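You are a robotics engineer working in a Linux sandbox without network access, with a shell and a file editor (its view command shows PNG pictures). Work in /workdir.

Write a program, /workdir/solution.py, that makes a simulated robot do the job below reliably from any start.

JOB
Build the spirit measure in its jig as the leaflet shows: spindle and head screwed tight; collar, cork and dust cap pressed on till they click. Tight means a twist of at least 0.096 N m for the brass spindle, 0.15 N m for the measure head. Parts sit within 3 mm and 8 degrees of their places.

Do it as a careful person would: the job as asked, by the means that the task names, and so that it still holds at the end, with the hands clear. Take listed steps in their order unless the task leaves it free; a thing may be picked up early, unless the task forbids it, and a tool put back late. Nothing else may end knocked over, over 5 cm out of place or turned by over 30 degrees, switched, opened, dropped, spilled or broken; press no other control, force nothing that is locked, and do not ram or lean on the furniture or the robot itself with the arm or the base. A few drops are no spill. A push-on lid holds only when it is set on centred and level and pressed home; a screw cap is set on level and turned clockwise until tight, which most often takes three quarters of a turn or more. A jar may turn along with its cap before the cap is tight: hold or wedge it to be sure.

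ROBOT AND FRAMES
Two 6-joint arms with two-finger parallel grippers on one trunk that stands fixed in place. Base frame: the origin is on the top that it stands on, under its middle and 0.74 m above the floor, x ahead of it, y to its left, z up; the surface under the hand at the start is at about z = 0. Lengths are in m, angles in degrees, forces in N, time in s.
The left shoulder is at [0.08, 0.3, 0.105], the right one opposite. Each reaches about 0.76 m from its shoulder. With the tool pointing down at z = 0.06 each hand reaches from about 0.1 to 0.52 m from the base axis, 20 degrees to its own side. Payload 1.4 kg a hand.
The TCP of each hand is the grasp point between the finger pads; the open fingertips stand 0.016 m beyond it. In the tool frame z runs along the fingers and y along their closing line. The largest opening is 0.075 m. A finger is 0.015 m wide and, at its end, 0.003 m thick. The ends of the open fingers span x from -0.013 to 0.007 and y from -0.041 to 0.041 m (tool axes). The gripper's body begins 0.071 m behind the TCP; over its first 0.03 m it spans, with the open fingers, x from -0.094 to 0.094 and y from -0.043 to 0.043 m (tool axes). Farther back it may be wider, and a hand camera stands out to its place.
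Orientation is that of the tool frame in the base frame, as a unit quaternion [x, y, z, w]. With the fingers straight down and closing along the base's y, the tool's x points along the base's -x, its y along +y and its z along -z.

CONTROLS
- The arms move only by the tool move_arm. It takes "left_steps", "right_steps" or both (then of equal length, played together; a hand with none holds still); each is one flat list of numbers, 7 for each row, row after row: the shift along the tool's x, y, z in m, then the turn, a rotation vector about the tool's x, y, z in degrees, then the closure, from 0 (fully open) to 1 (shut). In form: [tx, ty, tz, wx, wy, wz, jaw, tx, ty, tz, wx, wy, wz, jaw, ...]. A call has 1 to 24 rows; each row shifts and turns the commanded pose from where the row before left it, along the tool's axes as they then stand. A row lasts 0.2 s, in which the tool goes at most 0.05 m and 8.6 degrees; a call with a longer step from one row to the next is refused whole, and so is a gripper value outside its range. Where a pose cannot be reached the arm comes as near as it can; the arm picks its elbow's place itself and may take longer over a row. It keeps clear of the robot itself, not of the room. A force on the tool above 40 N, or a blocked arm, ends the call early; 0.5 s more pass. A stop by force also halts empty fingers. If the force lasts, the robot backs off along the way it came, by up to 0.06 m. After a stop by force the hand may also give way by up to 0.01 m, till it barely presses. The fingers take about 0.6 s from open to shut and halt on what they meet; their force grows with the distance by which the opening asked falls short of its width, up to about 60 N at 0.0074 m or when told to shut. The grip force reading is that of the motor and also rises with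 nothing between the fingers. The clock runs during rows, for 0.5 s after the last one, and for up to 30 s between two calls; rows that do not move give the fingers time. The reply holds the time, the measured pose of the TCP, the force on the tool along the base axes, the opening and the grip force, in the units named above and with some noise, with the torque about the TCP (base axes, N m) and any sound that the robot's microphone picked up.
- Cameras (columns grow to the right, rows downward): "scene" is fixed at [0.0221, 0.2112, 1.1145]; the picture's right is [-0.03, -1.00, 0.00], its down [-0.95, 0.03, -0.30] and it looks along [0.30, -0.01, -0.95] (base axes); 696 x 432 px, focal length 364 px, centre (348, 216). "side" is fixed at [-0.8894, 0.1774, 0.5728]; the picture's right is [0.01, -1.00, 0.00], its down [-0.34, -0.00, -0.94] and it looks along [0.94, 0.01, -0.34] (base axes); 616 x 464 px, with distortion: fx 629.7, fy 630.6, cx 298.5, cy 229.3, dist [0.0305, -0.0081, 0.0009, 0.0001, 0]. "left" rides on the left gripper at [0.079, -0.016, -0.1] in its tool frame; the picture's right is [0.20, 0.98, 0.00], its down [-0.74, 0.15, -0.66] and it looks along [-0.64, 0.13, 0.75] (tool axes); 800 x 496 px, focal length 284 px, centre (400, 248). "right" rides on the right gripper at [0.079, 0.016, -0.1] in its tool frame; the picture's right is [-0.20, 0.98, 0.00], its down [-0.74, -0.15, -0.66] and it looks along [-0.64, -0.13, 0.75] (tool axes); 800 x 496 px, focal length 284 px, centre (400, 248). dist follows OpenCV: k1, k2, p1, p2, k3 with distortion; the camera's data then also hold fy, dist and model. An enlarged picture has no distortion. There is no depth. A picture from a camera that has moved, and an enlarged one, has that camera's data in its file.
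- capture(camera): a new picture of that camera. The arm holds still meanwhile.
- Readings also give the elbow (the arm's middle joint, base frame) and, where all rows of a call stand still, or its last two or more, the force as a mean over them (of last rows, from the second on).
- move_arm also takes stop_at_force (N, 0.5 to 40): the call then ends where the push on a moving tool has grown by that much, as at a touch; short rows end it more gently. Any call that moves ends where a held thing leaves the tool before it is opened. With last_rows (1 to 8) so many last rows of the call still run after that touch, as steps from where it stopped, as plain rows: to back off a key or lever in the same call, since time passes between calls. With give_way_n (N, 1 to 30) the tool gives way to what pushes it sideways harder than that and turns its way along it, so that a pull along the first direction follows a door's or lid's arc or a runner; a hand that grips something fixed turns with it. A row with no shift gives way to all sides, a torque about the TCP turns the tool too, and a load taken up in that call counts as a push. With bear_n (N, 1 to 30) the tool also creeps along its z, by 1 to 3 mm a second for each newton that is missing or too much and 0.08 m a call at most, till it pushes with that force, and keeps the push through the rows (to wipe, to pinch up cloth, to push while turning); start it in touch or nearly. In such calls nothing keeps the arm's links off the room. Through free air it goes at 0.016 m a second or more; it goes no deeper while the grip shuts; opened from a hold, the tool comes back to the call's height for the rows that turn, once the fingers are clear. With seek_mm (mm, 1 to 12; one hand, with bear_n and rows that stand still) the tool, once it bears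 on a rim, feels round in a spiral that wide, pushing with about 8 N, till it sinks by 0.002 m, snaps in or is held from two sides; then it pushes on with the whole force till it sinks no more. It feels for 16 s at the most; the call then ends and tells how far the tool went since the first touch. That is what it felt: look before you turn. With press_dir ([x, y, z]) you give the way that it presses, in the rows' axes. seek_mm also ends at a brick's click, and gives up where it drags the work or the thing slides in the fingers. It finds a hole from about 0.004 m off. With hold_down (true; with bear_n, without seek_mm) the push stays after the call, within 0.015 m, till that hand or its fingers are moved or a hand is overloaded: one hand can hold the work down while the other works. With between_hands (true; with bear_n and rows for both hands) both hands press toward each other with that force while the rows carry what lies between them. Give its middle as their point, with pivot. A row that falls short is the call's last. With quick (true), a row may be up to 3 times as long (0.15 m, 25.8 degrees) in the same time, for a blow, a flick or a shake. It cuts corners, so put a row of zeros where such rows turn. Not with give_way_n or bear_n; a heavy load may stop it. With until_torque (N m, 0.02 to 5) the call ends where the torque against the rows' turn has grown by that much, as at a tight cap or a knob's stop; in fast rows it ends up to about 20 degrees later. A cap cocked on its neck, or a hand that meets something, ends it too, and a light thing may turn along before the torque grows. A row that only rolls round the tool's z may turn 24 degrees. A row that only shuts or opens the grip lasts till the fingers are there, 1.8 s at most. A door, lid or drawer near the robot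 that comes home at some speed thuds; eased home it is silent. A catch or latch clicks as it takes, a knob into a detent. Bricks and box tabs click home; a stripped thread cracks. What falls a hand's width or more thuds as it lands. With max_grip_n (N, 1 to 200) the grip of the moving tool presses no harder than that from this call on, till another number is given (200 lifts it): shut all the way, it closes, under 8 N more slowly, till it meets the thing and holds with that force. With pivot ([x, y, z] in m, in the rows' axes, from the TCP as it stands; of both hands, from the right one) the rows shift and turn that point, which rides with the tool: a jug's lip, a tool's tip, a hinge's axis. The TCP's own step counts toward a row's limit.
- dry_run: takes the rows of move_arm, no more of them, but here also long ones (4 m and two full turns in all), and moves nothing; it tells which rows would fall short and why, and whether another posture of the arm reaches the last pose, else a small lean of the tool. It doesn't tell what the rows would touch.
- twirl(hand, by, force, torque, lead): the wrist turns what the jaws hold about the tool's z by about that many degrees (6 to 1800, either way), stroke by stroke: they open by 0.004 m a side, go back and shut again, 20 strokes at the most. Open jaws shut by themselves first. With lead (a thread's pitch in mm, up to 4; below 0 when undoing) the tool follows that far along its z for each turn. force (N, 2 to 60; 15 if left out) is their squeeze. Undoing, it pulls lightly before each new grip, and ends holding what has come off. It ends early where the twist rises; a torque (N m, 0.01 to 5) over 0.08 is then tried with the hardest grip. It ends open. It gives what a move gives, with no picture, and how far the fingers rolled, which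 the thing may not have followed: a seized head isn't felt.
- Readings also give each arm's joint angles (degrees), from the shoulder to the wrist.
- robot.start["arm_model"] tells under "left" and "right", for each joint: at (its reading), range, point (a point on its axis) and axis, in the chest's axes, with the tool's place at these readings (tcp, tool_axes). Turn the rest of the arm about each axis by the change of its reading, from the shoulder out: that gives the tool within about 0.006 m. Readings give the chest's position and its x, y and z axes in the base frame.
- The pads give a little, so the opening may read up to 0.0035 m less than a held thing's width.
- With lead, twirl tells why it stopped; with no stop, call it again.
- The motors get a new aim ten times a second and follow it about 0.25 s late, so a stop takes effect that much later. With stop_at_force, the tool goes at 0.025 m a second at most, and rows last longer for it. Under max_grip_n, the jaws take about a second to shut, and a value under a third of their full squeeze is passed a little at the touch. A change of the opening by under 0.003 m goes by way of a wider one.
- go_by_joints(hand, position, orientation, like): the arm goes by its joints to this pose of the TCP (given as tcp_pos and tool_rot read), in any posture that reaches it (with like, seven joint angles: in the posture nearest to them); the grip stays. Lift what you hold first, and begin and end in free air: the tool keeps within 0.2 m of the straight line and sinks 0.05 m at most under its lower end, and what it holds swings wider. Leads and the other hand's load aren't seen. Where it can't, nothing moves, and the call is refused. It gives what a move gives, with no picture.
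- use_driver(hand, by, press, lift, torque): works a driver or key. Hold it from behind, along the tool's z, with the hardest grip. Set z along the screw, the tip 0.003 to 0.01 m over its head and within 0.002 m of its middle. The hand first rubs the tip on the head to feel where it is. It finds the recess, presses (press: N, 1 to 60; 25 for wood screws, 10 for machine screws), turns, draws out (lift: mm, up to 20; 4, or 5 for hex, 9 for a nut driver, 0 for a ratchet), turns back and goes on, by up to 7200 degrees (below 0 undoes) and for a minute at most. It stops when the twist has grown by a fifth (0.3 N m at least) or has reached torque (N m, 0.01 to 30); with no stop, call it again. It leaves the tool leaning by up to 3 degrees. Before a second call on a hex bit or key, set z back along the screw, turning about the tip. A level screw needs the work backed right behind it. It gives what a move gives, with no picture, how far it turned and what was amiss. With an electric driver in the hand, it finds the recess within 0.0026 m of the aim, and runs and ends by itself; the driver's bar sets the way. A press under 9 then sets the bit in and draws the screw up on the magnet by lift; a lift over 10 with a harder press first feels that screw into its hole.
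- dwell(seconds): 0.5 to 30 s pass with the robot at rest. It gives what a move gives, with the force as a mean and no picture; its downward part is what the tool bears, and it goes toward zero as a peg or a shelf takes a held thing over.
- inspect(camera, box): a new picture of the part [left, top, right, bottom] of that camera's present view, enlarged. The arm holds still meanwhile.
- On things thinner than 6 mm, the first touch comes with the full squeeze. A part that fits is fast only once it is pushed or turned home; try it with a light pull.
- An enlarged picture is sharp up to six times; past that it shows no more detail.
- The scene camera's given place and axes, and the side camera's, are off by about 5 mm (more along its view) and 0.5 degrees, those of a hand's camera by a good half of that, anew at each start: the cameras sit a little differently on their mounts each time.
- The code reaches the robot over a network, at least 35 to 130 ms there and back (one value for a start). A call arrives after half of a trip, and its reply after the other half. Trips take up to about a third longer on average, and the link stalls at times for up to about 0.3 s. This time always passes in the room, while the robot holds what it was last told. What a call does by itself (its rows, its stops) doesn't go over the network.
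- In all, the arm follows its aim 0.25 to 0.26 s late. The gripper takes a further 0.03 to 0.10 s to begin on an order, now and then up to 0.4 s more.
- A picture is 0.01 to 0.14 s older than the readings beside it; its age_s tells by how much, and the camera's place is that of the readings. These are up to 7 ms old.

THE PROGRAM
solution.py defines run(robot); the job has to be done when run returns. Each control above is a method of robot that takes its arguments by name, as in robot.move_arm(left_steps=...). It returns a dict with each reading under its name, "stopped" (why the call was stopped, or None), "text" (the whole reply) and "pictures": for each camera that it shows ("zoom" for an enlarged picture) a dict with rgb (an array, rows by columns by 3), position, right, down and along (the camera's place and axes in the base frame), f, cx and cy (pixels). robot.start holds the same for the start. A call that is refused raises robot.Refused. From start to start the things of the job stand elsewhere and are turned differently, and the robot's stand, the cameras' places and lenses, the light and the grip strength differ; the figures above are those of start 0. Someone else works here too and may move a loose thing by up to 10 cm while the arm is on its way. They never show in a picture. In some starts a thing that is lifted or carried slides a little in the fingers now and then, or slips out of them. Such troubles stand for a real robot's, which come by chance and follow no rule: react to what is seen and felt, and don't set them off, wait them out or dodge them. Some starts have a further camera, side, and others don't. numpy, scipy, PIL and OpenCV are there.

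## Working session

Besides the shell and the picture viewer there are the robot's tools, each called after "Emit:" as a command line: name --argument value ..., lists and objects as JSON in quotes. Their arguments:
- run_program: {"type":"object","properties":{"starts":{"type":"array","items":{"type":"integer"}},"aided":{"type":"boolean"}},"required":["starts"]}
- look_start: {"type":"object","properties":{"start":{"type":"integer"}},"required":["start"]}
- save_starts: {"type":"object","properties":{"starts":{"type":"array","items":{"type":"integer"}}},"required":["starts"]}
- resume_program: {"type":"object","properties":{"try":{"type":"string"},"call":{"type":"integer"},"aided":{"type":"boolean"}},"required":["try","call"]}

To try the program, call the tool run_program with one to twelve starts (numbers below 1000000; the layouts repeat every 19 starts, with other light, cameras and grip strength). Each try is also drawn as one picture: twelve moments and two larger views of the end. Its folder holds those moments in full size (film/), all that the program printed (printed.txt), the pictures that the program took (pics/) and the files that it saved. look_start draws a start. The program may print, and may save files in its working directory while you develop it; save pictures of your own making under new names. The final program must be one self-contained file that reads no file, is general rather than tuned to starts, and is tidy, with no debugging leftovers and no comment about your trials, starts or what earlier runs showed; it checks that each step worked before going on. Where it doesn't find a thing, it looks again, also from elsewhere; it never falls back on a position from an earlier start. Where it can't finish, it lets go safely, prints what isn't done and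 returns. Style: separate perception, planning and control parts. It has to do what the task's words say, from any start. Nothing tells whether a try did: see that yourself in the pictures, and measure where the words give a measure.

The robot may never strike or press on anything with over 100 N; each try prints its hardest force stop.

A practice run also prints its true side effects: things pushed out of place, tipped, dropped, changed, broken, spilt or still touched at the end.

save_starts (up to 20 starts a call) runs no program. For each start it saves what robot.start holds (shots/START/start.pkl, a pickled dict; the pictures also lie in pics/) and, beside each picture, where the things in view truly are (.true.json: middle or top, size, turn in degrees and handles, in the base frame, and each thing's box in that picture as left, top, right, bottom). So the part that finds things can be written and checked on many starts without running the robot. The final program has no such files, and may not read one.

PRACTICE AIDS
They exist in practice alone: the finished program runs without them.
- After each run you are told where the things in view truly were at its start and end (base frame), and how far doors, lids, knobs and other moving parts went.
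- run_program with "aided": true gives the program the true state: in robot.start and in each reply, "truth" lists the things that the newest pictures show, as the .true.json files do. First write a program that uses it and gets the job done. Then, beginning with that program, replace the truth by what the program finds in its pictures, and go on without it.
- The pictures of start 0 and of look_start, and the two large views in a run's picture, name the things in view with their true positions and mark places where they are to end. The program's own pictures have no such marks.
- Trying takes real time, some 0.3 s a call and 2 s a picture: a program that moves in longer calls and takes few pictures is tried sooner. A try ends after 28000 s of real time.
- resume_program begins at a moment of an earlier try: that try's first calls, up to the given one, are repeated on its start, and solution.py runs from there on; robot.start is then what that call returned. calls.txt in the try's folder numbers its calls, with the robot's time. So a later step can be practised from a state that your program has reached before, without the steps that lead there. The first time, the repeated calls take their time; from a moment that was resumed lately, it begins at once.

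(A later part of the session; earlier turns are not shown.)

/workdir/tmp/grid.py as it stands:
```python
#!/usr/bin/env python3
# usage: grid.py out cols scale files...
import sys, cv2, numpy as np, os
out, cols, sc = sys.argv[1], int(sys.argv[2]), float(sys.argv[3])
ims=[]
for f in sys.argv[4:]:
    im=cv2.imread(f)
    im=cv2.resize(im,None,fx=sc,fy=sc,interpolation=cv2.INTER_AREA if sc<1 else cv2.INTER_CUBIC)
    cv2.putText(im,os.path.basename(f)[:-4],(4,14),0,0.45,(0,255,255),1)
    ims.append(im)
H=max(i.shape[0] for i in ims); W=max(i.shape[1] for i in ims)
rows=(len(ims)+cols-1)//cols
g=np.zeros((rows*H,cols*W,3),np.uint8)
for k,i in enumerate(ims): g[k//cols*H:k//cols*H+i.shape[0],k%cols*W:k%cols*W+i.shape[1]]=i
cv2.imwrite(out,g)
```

```bash
cd /workdir; python3 -c "
import json,glob,pickle
for s in [16,35,17,36,18,37,15,34,0,19]:
    th={}
    for f in glob.glob(f'/workdir/shots/{s}/pics/*.true.json'):
        for t in json.load(open(f))['things']: th[t['name']]=t
    d=pickle.load(open(f'shots/{s}/start.pkl','rb'))
    print('--',s,list(d['pictures']),d['pictures']['scene']['position'],d['left_tcp_pos'],d['right_tcp_pos'])
    print('; '.join('%s %s %s'%(n,th[n]['centre'][:2],th[n]['yaw']) for n in sorted(th)))
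for s in range(19,38):
    d=pickle.load(open(f'shots/{s}/start.pkl','rb'))
    print(s,[(k,v['rgb'].shape[:2],v['f'],v.get('dist')) for k,v in d['pictures'].items() if k in('scene','left')],'side' in d['pictures'],d['pictures']['scene']['position'])
"
```

```text
-- 16 ['scene', 'right', 'left', 'side'] [-0.0311  0.3958  1.0976] [0.1884, 0.631, 0.1087] [0.3993, -0.2919, 0.1229]
brass spindle [0.224, 0.632] -98.0; chrome housing [0.465, 0.495] 95.0; copper collar [0.199, -0.098] 102.0; dust cap [0.164, 0.141] 47.0; green seal [0.359, 0.624] -99.0; measure head [0.441, 0.302] -83.0; push bar [0.372, 0.365] 104.0; red seal [0.348, 0.551] -99.0; return spring [0.323, 0.4] 93.0; seal rest [0.354, 0.588] -99.0; sight tube [0.312, -0.081] -4.0; tapered cork [0.279, 0.137] -66.0
-- 35 ['scene', 'right', 'left', 'side'] [-0.049   0.4276  1.0837] [0.1884, 0.631, 0.1088] [0.3989, -0.2918, 0.1228]
brass spindle [0.224, 0.632] -98.0; chrome housing [0.465, 0.495] 95.0; copper collar [0.199, -0.098] 102.0; dust cap [0.164, 0.141] 47.0; green seal [0.359, 0.624] -99.0; measure head [0.441, 0.302] -83.0; push bar [0.372, 0.365] 104.0; red seal [0.348, 0.551] -99.0; return spring [0.323, 0.4] 93.0; seal rest [0.354, 0.588] -99.0; sight tube [0.312, -0.081] -4.0; tapered cork [0.279, 0.137] -66.0
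-- 17 ['scene', 'right', 'left', 'side'] [0.2051 0.3999 1.1526] [0.1876, 0.6292, 0.1082] [0.3998, -0.2925, 0.1224]
brass spindle [0.425, 0.38] -93.0; chrome housing [0.705, 0.394] -172.0; copper collar [0.238, 0.231] 10.0; dust cap [0.382, 0.056] 31.0; green seal [0.58, 0.426] -122.0; leaflet [0.632, 0.048] -123.0; measure head [0.241, -0.026] -57.0; push bar [0.504, 0.253] 5.0; red seal [0.54, 0.363] -122.0; return spring [0.537, 0.595] 19.0; seal rest [0.56, 0.394] -122.0; sight tube [0.161, 0.055] -173.0; tapered cork [0.415, -0.13] 18.0
-- 36 ['scene', 'right', 'left', 'side'] [0.049  0.4715 1.0971] [0.1876, 0.6289, 0.1087] [0.3999, -0.2924, 0.1229]
brass spindle [0.425, 0.38] -93.0; chrome housing [0.705, 0.394] -172.0; copper collar [0.238, 0.231] 10.0; dust cap [0.382, 0.056] 31.0; green seal [0.58, 0.426] -122.0; leaflet [0.632, 0.048] -123.0; measure head [0.241, -0.026] -57.0; push bar [0.504, 0.253] 5.0; red seal [0.54, 0.363] -122.0; return spring [0.537, 0.595] 19.0; seal rest [0.56, 0.394] -122.0; sight tube [0.161, 0.055] -173.0; tapered cork [0.415, -0.13] 18.0
-- 18 ['scene', 'right', 'left', 'side'] [0.0082 0.0982 1.0867] [0.3983, 0.2922, 0.1175] [0.3088, -0.293, 0.1247]
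brass spindle [0.379, -0.058] -4.0; chrome housing [0.488, 0.531] -175.0; copper collar [0.215, 0.063] 2.0; dust cap [0.262, 0.022] 151.0; green seal [0.506, 0.364] -101.0; leaflet [0.565, -0.11] -130.0; measure head [0.301, -0.141] -168.0; push bar [0.377, 0.283] -41.0; red seal [0.492, 0.292] -101.0; return spring [0.545, 0.166] -63.0; seal rest [0.499, 0.328] -101.0; sight tube [0.407, -0.006] -136.0; tapered cork [0.303, 0.236] -107.0
-- 37 ['scene', 'right', 'left', 'side'] [0.496  0.1366 1.1281] [0.3984, 0.2923, 0.1175] [0.3086, -0.293, 0.1247]
brass spindle [0.379, -0.058] -4.0; chrome housing [0.488, 0.531] -175.0; copper collar [0.215, 0.063] 2.0; dust cap [0.262, 0.022] 151.0; green seal [0.506, 0.364] -101.0; leaflet [0.565, -0.11] -130.0; measure head [0.301, -0.141] -168.0; push bar [0.377, 0.283] -41.0; red seal [0.492, 0.292] -101.0; return spring [0.545, 0.166] -63.0; seal rest [0.499, 0.328] -101.0; sight tube [0.407, -0.006] -136.0; tapered cork [0.303, 0.236] -107.0
-- 15 ['scene', 'right', 'left', 'side'] [ 0.4469 -0.3331  1.0875] [0.3904, 0.219, 0.1302] [0.3994, -0.2934, 0.1243]
brass spindle [0.361, -0.138] -177.0; chrome housing [0.03, 0.145] 26.0; copper collar [0.67, -0.024] 163.0; dust cap [0.654, 0.107] -53.0; green seal [0.139, -0.036] 3.0; leaflet [0.542, 0.308] -12.0; measure head [0.78, -0.159] -75.0; push bar [0.443, -0.086] 146.0; red seal [0.213, -0.031] 3.0; return spring [0.357, -0.087] -10.0; seal rest [0.176, -0.033] 3.0; sight tube [0.428, 0.115] 63.0; tapered cork [0.342, 0.095] 19.0
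-- 34 ['scene', 'right', 'left', 'side'] [ 0.1787 -0.1991  1.0929] [0.39, 0.2187, 0.1302] [0.3992, -0.2932, 0.1241]
brass spindle [0.361, -0.138] -177.0; chrome housing [0.03, 0.145] 26.0; copper collar [0.67, -0.024] 163.0; dust cap [0.654, 0.107] -53.0; green seal [0.139, -0.036] 3.0; leaflet [0.542, 0.308] -12.0; measure head [0.78, -0.159] -75.0; push bar [0.443, -0.086] 146.0; red seal [0.213, -0.031] 3.0; return spring [0.357, -0.087] -10.0; seal rest [0.176, -0.033] 3.0; sight tube [0.428, 0.115] 63.0; tapered cork [0.342, 0.095] 19.0
-- 0 ['scene', 'right', 'left', 'side'] [0.0221 0.2112 1.1145] [0.4001, 0.2926, 0.1154] [0.3987, -0.2927, 0.1223]
brass spindle [0.488, 0.256] -70.0; chrome housing [0.685, 0.509] -85.0; copper collar [0.077, 0.127] -121.0; dust cap [0.202, -0.006] -87.0; green seal [0.668, 0.258] -158.0; leaflet [0.684, 0.025] -138.0; measure head [0.355, 0.004] 41.0; push bar [0.258, 0.138] 127.0; red seal [0.6, 0.23] -158.0; return spring [0.662, 0.418] -123.0; seal rest [0.634, 0.244] -158.0; sight tube [0.458, 0.133] -101.0; tapered cork [0.519, 0.07] 14.0
-- 19 ['scene', 'right', 'left', 'side'] [0.6083 0.243  1.5283] [0.3999, 0.2926, 0.1154] [0.3986, -0.2927, 0.1225]
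brass spindle [0.488, 0.256] -70.0; chrome housing [0.685, 0.509] -85.0; copper collar [0.077, 0.127] -121.0; dust cap [0.202, -0.006] -87.0; green seal [0.668, 0.258] -158.0; leaflet [0.684, 0.025] -138.0; measure head [0.355, 0.004] 41.0; push bar [0.258, 0.138] 127.0; red seal [0.6, 0.23] -158.0; return spring [0.662, 0.418] -123.0; seal rest [0.634, 0.244] -158.0; sight tube [0.458, 0.133] -101.0; tapered cork [0.519, 0.07] 14.0
19 [('scene', (432, 696), 591.4, None), ('left', (496, 800), 284.0, None)] True [0.6083 0.243  1.5283]
20 [('scene', (432, 696), 513.0, None), ('left', (496, 800), 284.0, None)] True [0.4215 0.0636 1.0353]
21 [('scene', (432, 696), 421.2, None), ('left', (496, 800), 284.0, None)] True [ 0.6174 -0.1044  1.0907]
22 [('scene', (432, 696), 384.4, None), ('left', (496, 800), 284.0, None)] True [ 0.0587 -0.0483  1.1207]
23 [('scene', (432, 696), 573.1, None), ('left', (496, 800), 284.0, None)] True [0.0362 0.0438 1.0307]
24 [('scene', (432, 696), 400.8, None), ('left', (496, 800), 284.0, None)] True [0.3199 0.0954 1.0812]
25 [('scene', (432, 696), 483.5, None), ('left', (496, 800), 284.0, None)] True [-0.0435 -0.2541  1.0425]
26 [('scene', (432, 696), 457.1, None), ('left', (496, 800), 284.0, None)] True [ 0.3891 -0.5803  1.0997]
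27 [('scene', (432, 696), 413.3, None), ('left', (496, 800), 284.0, None)] True [0.0638 0.1943 0.9993]
28 [('scene', (432, 696), 593.5, None), ('left', (496, 800), 284.0, None)] True [-0.0291 -0.0645  1.0918]
29 [('scene', (432, 696), 380.0, None), ('left', (496, 800), 284.0, None)] True [-0.0346  0.1314  0.9795]
30 [('scene', (432, 696), 527.8, None), ('left', (496, 800), 284.0, None)] True [0.5847 1.0162 0.7112]
31 [('scene', (432, 696), 534.9, None), ('left', (496, 800), 284.0, None)] True [ 0.0878 -0.0477  1.0093]
32 [('scene', (432, 696), 593.5, None), ('left', (496, 800), 284.0, None)] True [0.0512 0.1793 1.0197]
33 [('scene', (432, 696), 413.2, None), ('left', (496, 800), 284.0, None)] True [0.3779 0.0724 1.1589]
34 [('scene', (432, 696), 488.6, None), ('left', (496, 800), 284.0, None)] True [ 0.1787 -0.1991  1.0929]
35 [('scene', (432, 696), 391.9, None), ('left', (496, 800), 284.0, None)] True [-0.049   0.4276  1.0837]
36 [('scene', (432, 696), 535.5, None), ('left', (496, 800), 284.0, None)] True [0.049  0.4715 1.0971]
37 [('scene', (432, 696), 508.2, None), ('left', (496, 800), 284.0, None)] True [0.496  0.1366 1.1281]
```

```bash
cd /workdir; cat > solution.py <<'EOF'
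import numpy as np, cv2, pickle, time
from scipy.spatial.transform import Rotation as Rot
np.set_printoptions(precision=2,suppress=True,linewidth=200)
def run(robot):
    s=robot.start
    h='right'
    def show(tag,r):
        R=Rot.from_quat(r[h+'_tool_rot'])*Rot.from_quat([0,1,0,0]).inv()
        print(tag,'t %.1f'%r['time_s'],np.array(r[h+'_tcp_pos'])*1000,R.as_rotvec(degrees=True),'F',r[h+'_wrist_force'],'q',r[h+'_joint angles'],r['stopped'],list(r.get('pictures',{})))
    def mv(tag,rows,**k):
        t=time.time()
        r=robot.move_arm(**{h+'_steps':[float(x) for x in np.ravel(rows)]},**k)
        show(tag+' (%.1fs)'%(time.time()-t),r); return r
    show('start',s)
    r=mv('zero',[[0]*7]); print(r['text']); print([k for k in r])
    for i in range(2): mv('zero',[[0]*7])
    mv('down20',[[0,0,.02,0,0,0,0]])
    for i in range(2): mv('zero',[[0]*7])
    mv('up20',[[0,0,-.02,0,0,0,0]])
    for i in range(2): mv('zero',[[0]*7])
    mv('back 60',[[.03,0,0.02,0,0,0,0]]*2)
    mv('zero',[[0]*7])
    for i in range(8): mv('y+1',[[0,.001,0,0,0,0,0]])
    for i in range(12): mv('y-1',[[0,-.001,0,0,0,0,0]])
    for i in range(8): mv('x+1',[[.001,0,0,0,0,0,0]])
    for i in range(12): mv('x-1',[[-.001,0,0,0,0,0,0]])
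    for i in range(8): mv('z+1',[[0,0,.001,0,0,0,0]])
    for i in range(12): mv('z-1',[[0,0,-.001,0,0,0,0]])
    r=robot.dwell(seconds=3); show('dwell',r)
    r=robot.dry_run(right_steps=[0,0,-.2,0,0,0,0]); print(r['text']); print([k for k in r])
EOF
```

```text
(no output)
```

Emit:
run_program --starts '[4]'

```text
start 4: the program ran to its end; ended at 60 s after 73 calls; force stops 0; side effects: none; picture: runs/004_start4/film.png
truly, at the start (base frame, m): push bar middle [0.432, 0.032, 0.025], turned -139.0 degrees; return spring middle [0.204, -0.044, 0.009], turned -30.0 degrees; chrome housing middle [0.261, 0.321, 0.011], turned -65.0 degrees; red seal middle [0.266, 0.13, 0.015], turned -98.0 degrees; sight tube middle [0.244, -0.356, 0.017], turned 100.0 degrees; green seal middle [0.276, 0.204, 0.015], turned -98.0 degrees; brass spindle middle [0.259, -0.169, 0.027], turned -167.0 degrees; measure head middle [0.35, -0.202, 0.031], turned 87.0 degrees; copper collar middle [0.394, -0.098, 0.006], turned 32.0 degrees; tapered cork middle [0.297, -0.314, 0.014], turned 86.0 degrees; dust cap middle [0.249, -0.063, 0.007], turned -151.0 degrees; seal rest middle [0.271, 0.167, 0.006], turned -98.0 degrees; leaflet middle [0.6, 0.031, 0.133], turned -92.0 degrees
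truly, at the end (base frame, m): push bar middle [0.432, 0.032, 0.025], turned -139.0 degrees; return spring middle [0.204, -0.044, 0.009], turned -30.0 degrees; chrome housing middle [0.261, 0.321, 0.011], turned -65.0 degrees; red seal middle [0.266, 0.13, 0.015], turned -98.0 degrees; sight tube middle [0.244, -0.356, 0.017], turned 100.0 degrees; green seal middle [0.276, 0.204, 0.015], turned -98.0 degrees; brass spindle middle [0.259, -0.169, 0.027], turned -167.0 degrees; measure head middle [0.35, -0.202, 0.031], turned 87.0 degrees; copper collar middle [0.394, -0.098, 0.006], turned 32.0 degrees; tapered cork middle [0.297, -0.314, 0.014], turned 86.0 degrees; dust cap middle [0.249, -0.063, 0.007], turned -151.0 degrees; seal rest middle [0.271, 0.167, 0.006], turned -98.0 degrees; leaflet middle [0.6, 0.031, 0.133], turned -92.0 degrees
 337.8 -295.7   82.5] [1.26 0.92 0.92] F [-4.2, 0.5, 0.3] q [0.2, 12.4, 0.0, 100.7, 67.8, 88.7, -0.7] None []
z+1 (1.4s) t 45.6 [ 339.  -295.8   82.3] [1.26 0.57 0.92] F [-3.9, 1.6, 1.9] q [0.2, 12.4, 0.0, 100.7, 67.6, 88.7, -0.7] None []
z+1 (0.8s) t 46.4 [ 339.7 -296.1   81.9] [1.26 0.34 0.92] F [-3.3, 0.9, 1.7] q [0.2, 12.4, 0.0, 100.7, 67.3, 88.7, -0.7] None []
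z+1 (0.9s) t 47.2 [ 341.  -295.9   81.5] [1.26 0.11 0.92] F [-2.1, 0.3, 2.1] q [0.2, 12.4, 0.0, 100.7, 67.0, 88.7, -0.7] None []
z-1 (1.0s) t 48.0 [ 341.2 -296.    81.5] [1.26 0.11 0.92] F [-1.5, 1.7, 1.2] q [0.2, 12.4, 0.0, 100.7, 67.0, 88.7, -0.7] None []
z-1 (0.7s) t 48.8 [ 341.1 -296.    81.5] [1.26 0.11 0.92] F [-2.6, 1.0, 1.0] q [0.2, 12.4, 0.0, 100.7, 67.0, 88.7, -0.7] None []
z-1 (0.7s) t 49.6 [ 341.1 -296.    81.5] [1.26 0.11 0.92] F [-3.3, 0.7, 1.3] q [0.2, 12.4, 0.0, 100.7, 67.0, 88.7, -0.7] None []
z-1 (0.9s) t 50.4 [ 341.1 -296.    81.5] [1.26 0.11 0.92] F [-4.6, 0.5, -0.4] q [0.2, 12.4, 0.0, 100.7, 67.0, 88.7, -0.7] None []
z-1 (1.4s) t 51.2 [ 341.  -296.1   81.6] [1.26 0.11 0.92] F [-5.8, 1.1, -1.6] q [0.2, 12.4, 0.0, 100.7, 67.1, 88.7, -0.7] None []
z-1 (1.1s) t 52.0 [ 341.  -296.1   81.6] [1.26 0.23 0.92] F [-6.9, 0.4, -0.8] q [0.2, 12.4, 0.0, 100.6, 67.1, 88.7, -0.7] None []
z-1 (1.1s) t 52.8 [ 340.9 -296.1   81.7] [1.26 0.23 0.8 ] F [-5.9, 0.9, -2.0] q [0.2, 12.4, 0.0, 100.6, 67.1, 88.7, -0.7] None []
z-1 (0.9s) t 53.6 [ 340.9 -296.2   81.8] [1.26 0.23 0.8 ] F [-6.8, 0.7, -3.3] q [0.2, 12.5, 0.0, 100.6, 67.2, 88.7, -0.7] None []
z-1 (1.1s) t 54.4 [ 341.9 -296.    82.7] [1.26 0.   0.8 ] F [-5.8, 0.3, -2.5] q [0.1, 12.5, 0.0, 100.4, 67.2, 88.7, -0.7] None []
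z-1 (0.9s) t 55.2 [ 342.1 -295.9   82.9] [1.26 0.   0.92] F [-6.6, 1.0, -2.0] q [0.2, 12.5, 0.0, 100.3, 67.2, 88.7, -0.7] None []
z-1 (0.7s) t 56.0 [ 343.  -296.1   84.2] [ 1.38 -0.23  0.92] F [-7.3, 0.4, -3.2] q [0.2, 12.5, 0.0, 100.0, 67.3, 88.7, -0.7] None []
z-1 (1.6s) t 56.8 [ 343.3 -296.1   84.3] [ 1.38 -0.23  0.92] F [-6.4, 1.0, -2.9] q [0.2, 12.5, 0.0, 100.0, 67.3, 88.7, -0.7] None []
dwell t 60.4 [ 343.7 -296.3   84.4] [ 1.38 -0.34  0.8 ] F [-5.4, 0.8, -3.8] q [0.1, 12.5, 0.0, 99.9, 67.3, 88.7, -0.7] None []
right hand would fall short: row 1 (row 1: joint 4 at its end (1 is at the shoulder); short by 0.115 m and 0.0 degrees; no clear posture reaches the last pose from here; it does with the tool turned by [1.0, -30.0, -1.0] degrees about the base axes)
['stopped', 'text', 'right hand would fall short', 'pictures']
```

```bash
cd /workdir; cat runs/*_start4/printed.txt | cut -c1-220
```

```text
start t 0.0 [ 400.8 -293.2  122.8] [1.15 0.11 1.37] F [0.0, -0.2, 0.0] q [0.6, 25.6, 0.0, 73.7, 80.9, 88.8, -0.7] None ['scene', 'right', 'left', 'side']
zero (0.7s) t 0.8 [ 400.9 -292.9  122.8] [1.26 0.11 1.37] F [-0.1, -0.2, -0.7] q [0.7, 25.6, 0.0, 73.7, 80.8, 88.7, -0.7] None []
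time_s: 0.8
left_tcp_pos: [0.3989, 0.2925, 0.1159]
left_tool_rot: [-0.002, 1.0, -0.01, -0.001]
left_wrist_force: [0.0, 0.5, -1.0]
left_mean force: [-0.08, 0.02, -0.57]
left_wrist_torque: [-0.03, 0.02, 0.0]
left_gripper_width: 0.075
left_finger_force: 0.1
left_joint angles: [0.6, 24.9, 0.0, 76.2, 78.9, 88.9, 0.9]
left_elbow: [0.1895, 0.299, 0.3451]
right_tcp_pos: [0.4009, -0.2929, 0.1228]
right_tool_rot: [-0.012, 1.0, 0.011, -0.001]
right_wrist_force: [-0.1, -0.2, -0.7]
right_mean force: [0.07, 0.25, 0.19]
right_wrist_torque: [0.0, 0.0, 0.0]
right_gripper_width: 0.0749
right_finger_force: 0.0
right_joint angles: [0.7, 25.6, 0.0, 73.7, 80.8, 88.7, -0.7]
right_elbow: [0.1945, -0.2994, 0.3447]
right joints allow a turn about the tool's z of: [120.0, -120.0]
chest position: [-0.0001, 0.0001, 0.1051]
chest axes: [[1.0, 0.0, 0.0], [0.0, 1.0, 0.0], [0.0, 0.0, 1.0]]
['stopped', 'text', 'time_s', 'left_tcp_pos', 'left_tool_rot', 'left_wrist_force', 'left_mean force', 'left_wrist_torque', 'left_gripper_width', 'left_finger_force', 'left_joint angles', 'left_elbow', 'right_tcp_pos', 'r
zero (0.6s) t 1.7 [ 400.9 -292.9  122.8] [1.26 0.11 1.37] F [-0.2, -0.5, 0.2] q [0.7, 25.6, 0.0, 73.7, 80.8, 88.7, -0.7] None []
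zero (0.6s) t 2.5 [ 400.9 -292.9  122.8] [1.26 0.11 1.37] F [-0.7, -0.1, 0.4] q [0.7, 25.6, 0.0, 73.7, 80.8, 88.7, -0.7] None []
down20 (1.0s) t 3.3 [ 395.4 -292.8  105.7] [1.26 1.6  1.37] F [4.3, -0.2, 2.9] q [0.7, 25.6, 0.0, 77.9, 78.2, 88.7, -0.7] None []
zero (0.6s) t 4.1 [ 398.1 -292.6  104. ] [1.26 1.03 1.37] F [5.6, -0.6, 2.9] q [0.7, 25.6, 0.0, 78.1, 77.3, 88.7, -0.7] None []
zero (0.8s) t 4.9 [ 398.  -292.6  104. ] [1.26 1.03 1.37] F [5.5, 0.0, 3.3] q [0.7, 25.6, 0.0, 78.2, 77.3, 88.7, -0.7] None []
up20 (0.9s) t 5.7 [ 403.8 -293.1  116.5] [ 1.26 -0.46  1.37] F [-3.4, 0.0, -3.6] q [0.6, 25.6, 0.0, 75.0, 78.9, 88.7, -0.7] None []
zero (1.3s) t 6.5 [ 401.6 -293.   116.9] [1.26 0.   1.37] F [-3.6, -0.1, -3.8] q [0.7, 25.6, 0.0, 75.0, 79.4, 88.7, -0.7] None []
zero (0.8s) t 7.3 [ 401.6 -293.   117. ] [1.26 0.   1.37] F [-3.9, 0.2, -2.6] q [0.7, 25.6, 0.0, 75.0, 79.4, 88.7, -0.7] None []
back 60 (1.1s) t 8.3 [ 330.4 -293.    82.6] [1.26 3.78 1.38] F [6.3, 0.2, 1.6] q [0.8, 13.6, 0.0, 99.8, 70.4, 88.7, -0.6] None []
zero (0.8s) t 9.1 [ 338.  -292.8   80.7] [1.26 2.06 1.37] F [7.9, 0.4, 2.7] q [0.8, 13.6, 0.0, 99.9, 68.5, 88.7, -0.6] None []
y+1 (1.1s) t 9.9 [ 337.9 -292.8   80.7] [1.26 2.06 1.37] F [8.4, 0.0, 1.5] q [0.8, 13.5, 0.0, 99.9, 68.5, 88.7, -0.6] None []
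y+1 (1.2s) t 10.7 [ 338.1 -292.3   80.6] [1.26 1.95 1.49] F [6.9, 0.3, 2.7] q [0.9, 13.5, 0.0, 99.9, 68.5, 88.7, -0.6] None []
y+1 (1.1s) t 11.5 [ 338.2 -291.7   80.6] [1.26 1.95 1.6 ] F [6.9, -0.1, 0.8] q [1.0, 13.5, 0.0, 99.9, 68.5, 88.7, -0.6] None []
y+1 (1.6s) t 12.3 [ 338.2 -291.6   80.6] [1.26 1.95 1.6 ] F [6.4, -0.8, 1.6] q [1.0, 13.5, 0.0, 100.0, 68.5, 88.7, -0.6] None []
y+1 (0.9s) t 13.1 [ 338.2 -291.5   80.6] [1.26 1.95 1.6 ] F [6.7, -1.2, 0.5] q [1.0, 13.5, 0.0, 100.0, 68.5, 88.7, -0.5] None []
y+1 (0.9s) t 13.9 [ 337.9 -290.7   80.5] [1.26 1.95 1.72] F [6.0, -2.0, 0.8] q [1.3, 13.5, 0.0, 100.0, 68.5, 88.7, -0.5] None []
y+1 (0.8s) t 14.7 [ 337.9 -290.3   80.5] [1.26 1.95 1.72] F [6.2, -1.3, 0.6] q [1.3, 13.5, 0.0, 100.0, 68.5, 88.7, -0.4] None []
y+1 (0.7s) t 15.5 [ 337.8 -288.9   80.6] [1.26 1.95 1.72] F [6.6, -1.1, 1.3] q [1.6, 13.5, 0.0, 100.0, 68.5, 88.7, -0.2] None []
y-1 (0.7s) t 16.2 [ 337.8 -288.9   80.6] [1.26 1.95 1.72] F [6.8, -1.0, 1.1] q [1.6, 13.5, 0.0, 100.0, 68.5, 88.7, -0.2] None []
y-1 (0.6s) t 17.1 [ 337.7 -289.    80.6] [1.26 1.95 1.72] F [6.8, -1.0, 0.8] q [1.5, 13.5, 0.0, 100.0, 68.5, 88.7, -0.2] None []
y-1 (1.3s) t 17.8 [ 337.8 -289.4   80.6] [1.26 1.95 1.72] F [6.6, -1.2, 2.0] q [1.5, 13.5, 0.0, 100.0, 68.4, 88.7, -0.2] None []
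y-1 (0.9s) t 18.6 [ 337.8 -289.4   80.3] [1.26 1.95 1.6 ] F [6.4, 0.7, 1.0] q [1.4, 13.5, 0.0, 100.0, 68.4, 88.7, -0.2] None []
y-1 (1.0s) t 19.4 [ 337.8 -290.    80.3] [1.26 1.95 1.49] F [5.7, 0.2, 1.9] q [1.3, 13.5, 0.0, 100.0, 68.4, 88.7, -0.2] None []
y-1 (0.8s) t 20.2 [ 337.8 -290.3   80.3] [1.26 1.95 1.49] F [5.0, -0.3, 0.3] q [1.2, 13.5, 0.0, 100.1, 68.4, 88.7, -0.2] None []
y-1 (0.7s) t 21.0 [ 337.7 -290.7   80.3] [1.26 1.95 1.49] F [5.9, -0.2, 1.0] q [1.2, 13.4, 0.0, 100.1, 68.4, 88.7, -0.3] None []
y-1 (0.7s) t 21.8 [ 337.7 -290.9   80.2] [1.26 1.95 1.49] F [6.0, 2.2, 0.7] q [1.2, 13.4, 0.0, 100.1, 68.4, 88.7, -0.3] None []
y-1 (0.7s) t 22.6 [ 337.7 -292.    80.2] [1.26 1.95 1.26] F [4.8, 1.6, 1.1] q [1.0, 13.4, 0.0, 100.1, 68.4, 88.7, -0.3] None []
y-1 (1.5s) t 23.4 [ 337.7 -292.1   80.2] [1.26 1.95 1.26] F [5.1, 1.9, 0.0] q [1.0, 13.4, 0.0, 100.1, 68.4, 88.7, -0.3] None []
y-1 (0.8s) t 24.2 [ 337.7 -293.1   80.4] [1.26 1.95 1.15] F [5.7, 1.5, 1.2] q [0.7, 13.4, 0.0, 100.1, 68.4, 88.7, -0.3] None []
y-1 (0.7s) t 25.0 [ 337.8 -293.9   80.5] [1.26 1.95 0.92] F [5.7, 2.3, 0.5] q [0.6, 13.4, 0.0, 100.1, 68.4, 88.7, -0.4] None []
x+1 (0.5s) t 25.8 [ 337.7 -294.2   80.5] [1.26 1.95 0.92] F [7.0, 1.6, 1.9] q [0.5, 13.4, 0.0, 100.1, 68.4, 88.7, -0.5] None []
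x+1 (0.6s) t 26.6 [ 336.8 -294.9   79.8] [1.26 2.06 1.03] F [7.7, 1.2, 2.4] q [0.4, 13.4, 0.0, 100.3, 68.4, 88.7, -0.6] None []
x+1 (0.8s) t 27.4 [ 336.7 -295.    79.8] [1.26 2.06 1.03] F [7.6, 1.1, 1.6] q [0.4, 13.3, 0.0, 100.4, 68.4, 88.7, -0.6] None []
x+1 (0.8s) t 28.2 [ 335.5 -295.    79.5] [1.26 2.06 1.03] F [8.0, 0.8, 1.7] q [0.4, 13.2, 0.0, 100.6, 68.4, 88.7, -0.6] None []
x+1 (1.4s) t 28.9 [ 334.2 -295.1   79.5] [1.26 2.18 1.03] F [8.7, 1.1, 1.7] q [0.4, 12.9, 0.0, 101.0, 68.3, 88.7, -0.6] None []
x+1 (0.9s) t 29.8 [ 332.7 -295.2   79.7] [1.26 2.18 1.03] F [8.1, 1.6, 1.5] q [0.4, 12.6, 0.0, 101.4, 68.2, 88.7, -0.6] None []
x+1 (0.8s) t 30.6 [ 331.6 -295.3   79.9] [1.26 2.06 0.92] F [7.8, 1.4, 2.0] q [0.4, 12.3, 0.0, 101.7, 68.2, 88.7, -0.6] None []
x+1 (0.9s) t 31.3 [ 331.5 -295.4   79.9] [1.26 2.06 0.92] F [7.9, 1.1, 2.2] q [0.4, 12.3, 0.0, 101.7, 68.2, 88.7, -0.6] None []
x-1 (0.9s) t 32.1 [ 331.5 -295.4   79.9] [1.26 2.06 0.92] F [7.4, 1.3, 2.3] q [0.3, 12.3, 0.0, 101.7, 68.2, 88.7, -0.6] None []
x-1 (0.9s) t 32.9 [ 331.5 -295.5   79.8] [1.26 2.06 0.92] F [4.6, 2.0, 0.9] q [0.3, 12.3, 0.0, 101.7, 68.2, 88.7, -0.6] None []
x-1 (0.8s) t 33.7 [ 331.5 -295.5   79.8] [1.26 2.06 0.92] F [3.9, 2.1, 0.4] q [0.3, 12.3, 0.0, 101.7, 68.2, 88.7, -0.6] None []
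x-1 (1.3s) t 34.5 [ 331.5 -295.5   79.8] [1.26 2.06 0.92] F [1.0, 1.4, -0.4] q [0.3, 12.3, 0.0, 101.7, 68.2, 88.7, -0.6] None []
x-1 (0.8s) t 35.3 [ 331.6 -295.6   79.8] [1.26 2.06 0.92] F [-0.6, 2.0, -1.7] q [0.3, 12.3, 0.0, 101.7, 68.2, 88.7, -0.6] None []
x-1 (0.8s) t 36.1 [ 331.6 -295.7   79.8] [1.26 2.06 0.92] F [0.0, 1.5, -1.2] q [0.3, 12.3, 0.0, 101.7, 68.2, 88.7, -0.6] None []
x-1 (0.7s) t 36.9 [ 331.7 -295.7   79.8] [1.26 2.06 0.92] F [-3.0, 0.9, -1.0] q [0.3, 12.3, 0.0, 101.7, 68.2, 88.7, -0.6] None []
x-1 (0.7s) t 37.7 [ 331.8 -295.7   79.8] [1.26 2.06 0.92] F [-3.5, 0.7, -2.9] q [0.3, 12.3, 0.0, 101.7, 68.2, 88.7, -0.6] None []
x-1 (0.7s) t 38.5 [ 333.  -295.6   80.6] [1.26 1.95 0.92] F [-5.4, 0.5, -2.2] q [0.3, 12.3, 0.0, 101.4, 68.1, 88.7, -0.6] None []
x-1 (0.7s) t 39.3 [ 334.3 -295.8   81.7] [1.26 1.6  0.92] F [-6.5, 1.8, -3.0] q [0.2, 12.3, 0.0, 101.1, 68.1, 88.7, -0.7] None []
x-1 (1.4s) t 40.1 [ 334.5 -295.7   81.7] [1.26 1.6  0.92] F [-6.4, 1.0, -3.0] q [0.3, 12.3, 0.0, 101.1, 68.1, 88.7, -0.6] None []
x-1 (0.8s) t 40.9 [ 335.8 -295.6   82.4] [1.26 1.26 0.92] F [-6.9, 0.4, -1.4] q [0.3, 12.4, 0.0, 100.8, 68.1, 88.7, -0.6] None []
z+1 (0.7s) t 41.7 [ 336.3 -295.7   82.7] [1.26 1.26 0.92] F [-6.9, 0.4, -2.3] q [0.2, 12.4, 0.0, 100.7, 68.1, 88.7, -0.7] None []
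z+1 (0.8s) t 42.5 [ 336.8 -295.8   82.9] [1.26 1.15 0.92] F [-6.0, 1.3, -1.3] q [0.2, 12.4, 0.0, 100.7, 68.1, 88.7, -0.7] None []
z+1 (0.6s) t 43.3 [ 336.9 -295.8   82.9] [1.26 1.15 0.92] F [-4.1, 0.8, -1.3] q [0.2, 12.4, 0.0, 100.7, 68.1, 88.7, -0.7] None []
z+1 (0.6s) t 44.1 [ 337.4 -295.6   82.6] [1.26 0.92 0.92] F [-4.2, 0.6, 0.6] q [0.2, 12.4, 0.0, 100.7, 67.9, 88.7, -0.7] None []
z+1 (0.8s) t 44.9 [ 337.8 -295.7   82.5] [1.26 0.92 0.92] F [-4.2, 0.5, 0.3] q [0.2, 12.4, 0.0, 100.7, 67.8, 88.7, -0.7] None []
z+1 (1.4s) t 45.6 [ 339.  -295.8   82.3] [1.26 0.57 0.92] F [-3.9, 1.6, 1.9] q [0.2, 12.4, 0.0, 100.7, 67.6, 88.7, -0.7] None []
z+1 (0.8s) t 46.4 [ 339.7 -296.1   81.9] [1.26 0.34 0.92] F [-3.3, 0.9, 1.7] q [0.2, 12.4, 0.0, 100.7, 67.3, 88.7, -0.7] None []
z+1 (0.9s) t 47.2 [ 341.  -295.9   81.5] [1.26 0.11 0.92] F [-2.1, 0.3, 2.1] q [0.2, 12.4, 0.0, 100.7, 67.0, 88.7, -0.7] None []
z-1 (1.0s) t 48.0 [ 341.2 -296.    81.5] [1.26 0.11 0.92] F [-1.5, 1.7, 1.2] q [0.2, 12.4, 0.0, 100.7, 67.0, 88.7, -0.7] None []
z-1 (0.7s) t 48.8 [ 341.1 -296.    81.5] [1.26 0.11 0.92] F [-2.6, 1.0, 1.0] q [0.2, 12.4, 0.0, 100.7, 67.0, 88.7, -0.7] None []
z-1 (0.7s) t 49.6 [ 341.1 -296.    81.5] [1.26 0.11 0.92] F [-3.3, 0.7, 1.3] q [0.2, 12.4, 0.0, 100.7, 67.0, 88.7, -0.7] None []
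z-1 (0.9s) t 50.4 [ 341.1 -296.    81.5] [1.26 0.11 0.92] F [-4.6, 0.5, -0.4] q [0.2, 12.4, 0.0, 100.7, 67.0, 88.7, -0.7] None []
z-1 (1.4s) t 51.2 [ 341.  -296.1   81.6] [1.26 0.11 0.92] F [-5.8, 1.1, -1.6] q [0.2, 12.4, 0.0, 100.7, 67.1, 88.7, -0.7] None []
z-1 (1.1s) t 52.0 [ 341.  -296.1   81.6] [1.26 0.23 0.92] F [-6.9, 0.4, -0.8] q [0.2, 12.4, 0.0, 100.6, 67.1, 88.7, -0.7] None []
z-1 (1.1s) t 52.8 [ 340.9 -296.1   81.7] [1.26 0.23 0.8 ] F [-5.9, 0.9, -2.0] q [0.2, 12.4, 0.0, 100.6, 67.1, 88.7, -0.7] None []
z-1 (0.9s) t 53.6 [ 340.9 -296.2   81.8] [1.26 0.23 0.8 ] F [-6.8, 0.7, -3.3] q [0.2, 12.5, 0.0, 100.6, 67.2, 88.7, -0.7] None []
z-1 (1.1s) t 54.4 [ 341.9 -296.    82.7] [1.26 0.   0.8 ] F [-5.8, 0.3, -2.5] q [0.1, 12.5, 0.0, 100.4, 67.2, 88.7, -0.7] None []
z-1 (0.9s) t 55.2 [ 342.1 -295.9   82.9] [1.26 0.   0.92] F [-6.6, 1.0, -2.0] q [0.2, 12.5, 0.0, 100.3, 67.2, 88.7, -0.7] None []
z-1 (0.7s) t 56.0 [ 343.  -296.1   84.2] [ 1.38 -0.23  0.92] F [-7.3, 0.4, -3.2] q [0.2, 12.5, 0.0, 100.0, 67.3, 88.7, -0.7] None []
z-1 (1.6s) t 56.8 [ 343.3 -296.1   84.3] [ 1.38 -0.23  0.92] F [-6.4, 1.0, -2.9] q [0.2, 12.5, 0.0, 100.0, 67.3, 88.7, -0.7] None []
dwell t 60.4 [ 343.7 -296.3   84.4] [ 1.38 -0.34  0.8 ] F [-5.4, 0.8, -3.8] q [0.1, 12.5, 0.0, 99.9, 67.3, 88.7, -0.7] None []
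right hand would fall short: row 1 (row 1: joint 4 at its end (1 is at the shoulder); short by 0.115 m and 0.0 degrees; no clear posture reaches the last pose from here; it does with the tool turned by [1.0, -30.0, -1.0]
['stopped', 'text', 'right hand would fall short', 'pictures']
```

```bash
cd /workdir; mkdir -p src
cat > src/kin.py <<'EOF'
import numpy as np, cv2, pickle, time
from scipy.spatial.transform import Rotation as Rot
np.set_printoptions(precision=2,suppress=True,linewidth=200)
SIDE={'left':1.0,'right':-1.0}
UPPER=0.264; FORE=np.array([0.06*-1,0,0.245]); WRIST=0.074; TIP=np.array([0.044,0,0.1666])
def rx(a): c,s=np.cos(a),np.sin(a); return np.array([[1,0,0],[0,c,-s],[0,s,c]])
def ry(a): c,s=np.cos(a),np.sin(a); return np.array([[c,0,s],[0,1,0],[-s,0,c]])
def rz(a): c,s=np.cos(a),np.sin(a); return np.array([[c,-s,0],[s,c,0],[0,0,1]])
def frame(R,p):
    T=np.eye(4); T[:3,:3]=R; T[:3,3]=p; return T
def joints_of(hand,r):
    q=np.radians(r[hand+'_joint angles']); s=SIDE[hand]
    return np.array([-s*q[0],q[1],q[3],q[4],-s*(q[5]-np.pi/2),-s*q[6]])
def pose_of(hand,r):
    return frame(Rot.from_quat(r[hand+'_tool_rot']).as_matrix(),r[hand+'_tcp_pos'])
def fk(hand,a,WRIST=WRIST,TIP=TIP):
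    R=rz(a[0]); p=np.array([0.06,0.3*SIDE[hand],0.105])+R@[0.02,0,0]
    R=R@ry(a[1]); p=p+R@[0,0,UPPER]
    R=R@ry(a[2]); p=p+R@FORE
    R=R@ry(a[3]); p=p+R@[0,0,WRIST]
    R=R@rx(a[4])@rz(a[5])
    return frame(R,p+R@TIP)
def ik(hand,T):
    R=T[:3,:3]; w=T[:3,3]-R@TIP-[0.06,0.3*SIDE[hand],0.105]
    yaw=np.arctan2(w[1],w[0]); M=rz(-yaw)@R
    pitch=np.arctan2(M[0,2],M[2,2])%(2*np.pi); wy=-np.arcsin(M[1,2]); roll=np.arctan2(M[1,0],M[1,1])
    x=np.hypot(w[0],w[1])-0.02-WRIST*np.sin(pitch); z=w[2]-WRIST*np.cos(pitch)
    L=np.linalg.norm(FORE); c=(x*x+z*z-UPPER**2-L*L)/(2*UPPER*L)
    if abs(c)>1: return None
    b=np.arccos(c); sh=np.arctan2(x,z)-np.arctan2(L*np.sin(b),UPPER+L*c)
    el=b+np.arctan2(0.06,0.245)
    return np.array([yaw,sh,el,pitch-sh-el,wy,roll])
def tool_rot(az,tilt):
    return rz(np.radians(az))@ry(np.pi-np.radians(tilt))
def project(p,P):
    d=np.asarray(P)-p['position']; z=d@p['along']
    return np.stack([p['cx']+p['f']*(d@p['right'])/z,p['cy']+p['f']*(d@p['down'])/z],-1)
class Arm:
    def __init__(s,robot,hand):
        s.robot,s.hand=robot,hand; s.r=robot.start; s.cmd=pose_of(hand,s.r); s.jaw=0.0; s.log=[]
    def play(s,poses,**k):
        rows=[];T=s.cmd
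        for P in poses:
            D=np.linalg.inv(T)@P; T=P
            rows+= list(D[:3,3])+list(Rot.from_matrix(D[:3,:3]).as_rotvec(degrees=True))+[s.jaw]
        s.r=s.robot.move_arm(**{s.hand+'_steps':[float(x) for x in rows]},**k); s.cmd=T
        s.log.append(dict(cmd=T,path=poses,r={k:v for k,v in s.r.items() if k not in('pictures','truth')}))
        if s.r['stopped']: print('STOP',s.r['stopped'])
        return s.r
    def line(s,A,B,step=0.04,turn=8):
        w=Rot.from_matrix(A[:3,:3].T@B[:3,:3]).as_rotvec()
        n=max(1,int(np.ceil(max(np.linalg.norm(B[:3,3]-A[:3,3])/step,np.degrees(np.linalg.norm(w))/turn))))
        return [frame(A[:3,:3]@Rot.from_rotvec(w*k/n).as_matrix(),A[:3,3]+(B[:3,3]-A[:3,3])*k/n) for k in range(1,n+1)]
    def go(s,T,still=1,**k):
        P=s.line(s.cmd,T,**k)+[T]*still
        for i in range(0,len(P),24): s.play(P[i:i+24])
    def zoom(s,P,k):
        T=pose_of(s.hand,s.r); sg=-SIDE[s.hand]
        cam=dict(position=T[:3,3]+T[:3,:3]@[0.079,0.016*sg,-0.1],right=T[:3,:3]@[-.2*sg,.98,0],down=T[:3,:3]@[-.74,-.15*sg,-.66],along=T[:3,:3]@[-.64,-.13*sg,.75],f=284,cx=400,cy=248)
        u=project(cam,P); w,h=400/k,248/k
        u=np.clip(u,[w,h],[800-w,496-h])
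        r=s.robot.inspect(camera=s.hand,box=[int(u[0]-w),int(u[1]-h),int(u[0]+w),int(u[1]+h)])
        s.log.append(dict(pic=r['pictures']['zoom'],r={k:v for k,v in r.items() if k not in('pictures','truth')},last=s.r['text'],cmd=s.cmd))
        return r['pictures']['zoom']
EOF
cat > tmp/exp1.py <<'EOF'
def run(robot):
    A=Arm(robot,'right')
    J=np.array([0.316,-0.052,0.01])
    rng=np.random.default_rng(0)
    az0=np.degrees(np.arctan2(J[1]+.3,J[0]-.06))
    T=A.cmd.copy(); A.go(frame(tool_rot(10,10),[0.33,-0.28,0.15]))
    for (daz,tilt,back,side,z) in [(0,0,0.03,0,.10),(0,15,0.06,0,.12),(0,30,0.08,0,.12),(0,30,0.1,0,.18),(30,10,0.05,0,.11),(60,0,0.04,0,.10),(90,0,0.04,0,.10),(45,20,0.06,0,.12),(0,10,0.05,0.05,.11),(0,10,0.05,-0.05,.11),(-30,10,0.05,0,.11),(-60,0,0.04,0,.10),(-90,0,0.04,0,.10),(-45,20,0.06,0,.12),(0,0,0.12,0,.10),(0,0,0.03,0,.10),(0,0,0.0,0,.06),(0,0,0.03,0,.10)]:
        az=az0+daz; R=tool_rot(az,tilt)
        p=np.array([J[0],J[1],z])+rz(np.radians(az))@[-back,side,0]
        T=frame(R,p); a=ik('right',T)
        A.go(T)
        print(np.degrees(a),np.degrees(joints_of('right',A.r)-a),A.r['time_s'])
        A.zoom(J,2)
    t=A.r['time_s']
    r=robot.go_by_joints(hand='right',position=list(T[:3,3]+[0,0.003,0]),orientation=list(Rot.from_matrix(T[:3,:3]).as_quat())); print(r['text'],t)
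    r=robot.capture(camera='right'); print(r['text'],list(r))
    pickle.dump(A.log,open('log.pkl','wb'))
EOF
cat src/kin.py tmp/exp1.py > solution.py
```

```text
(no output)
```

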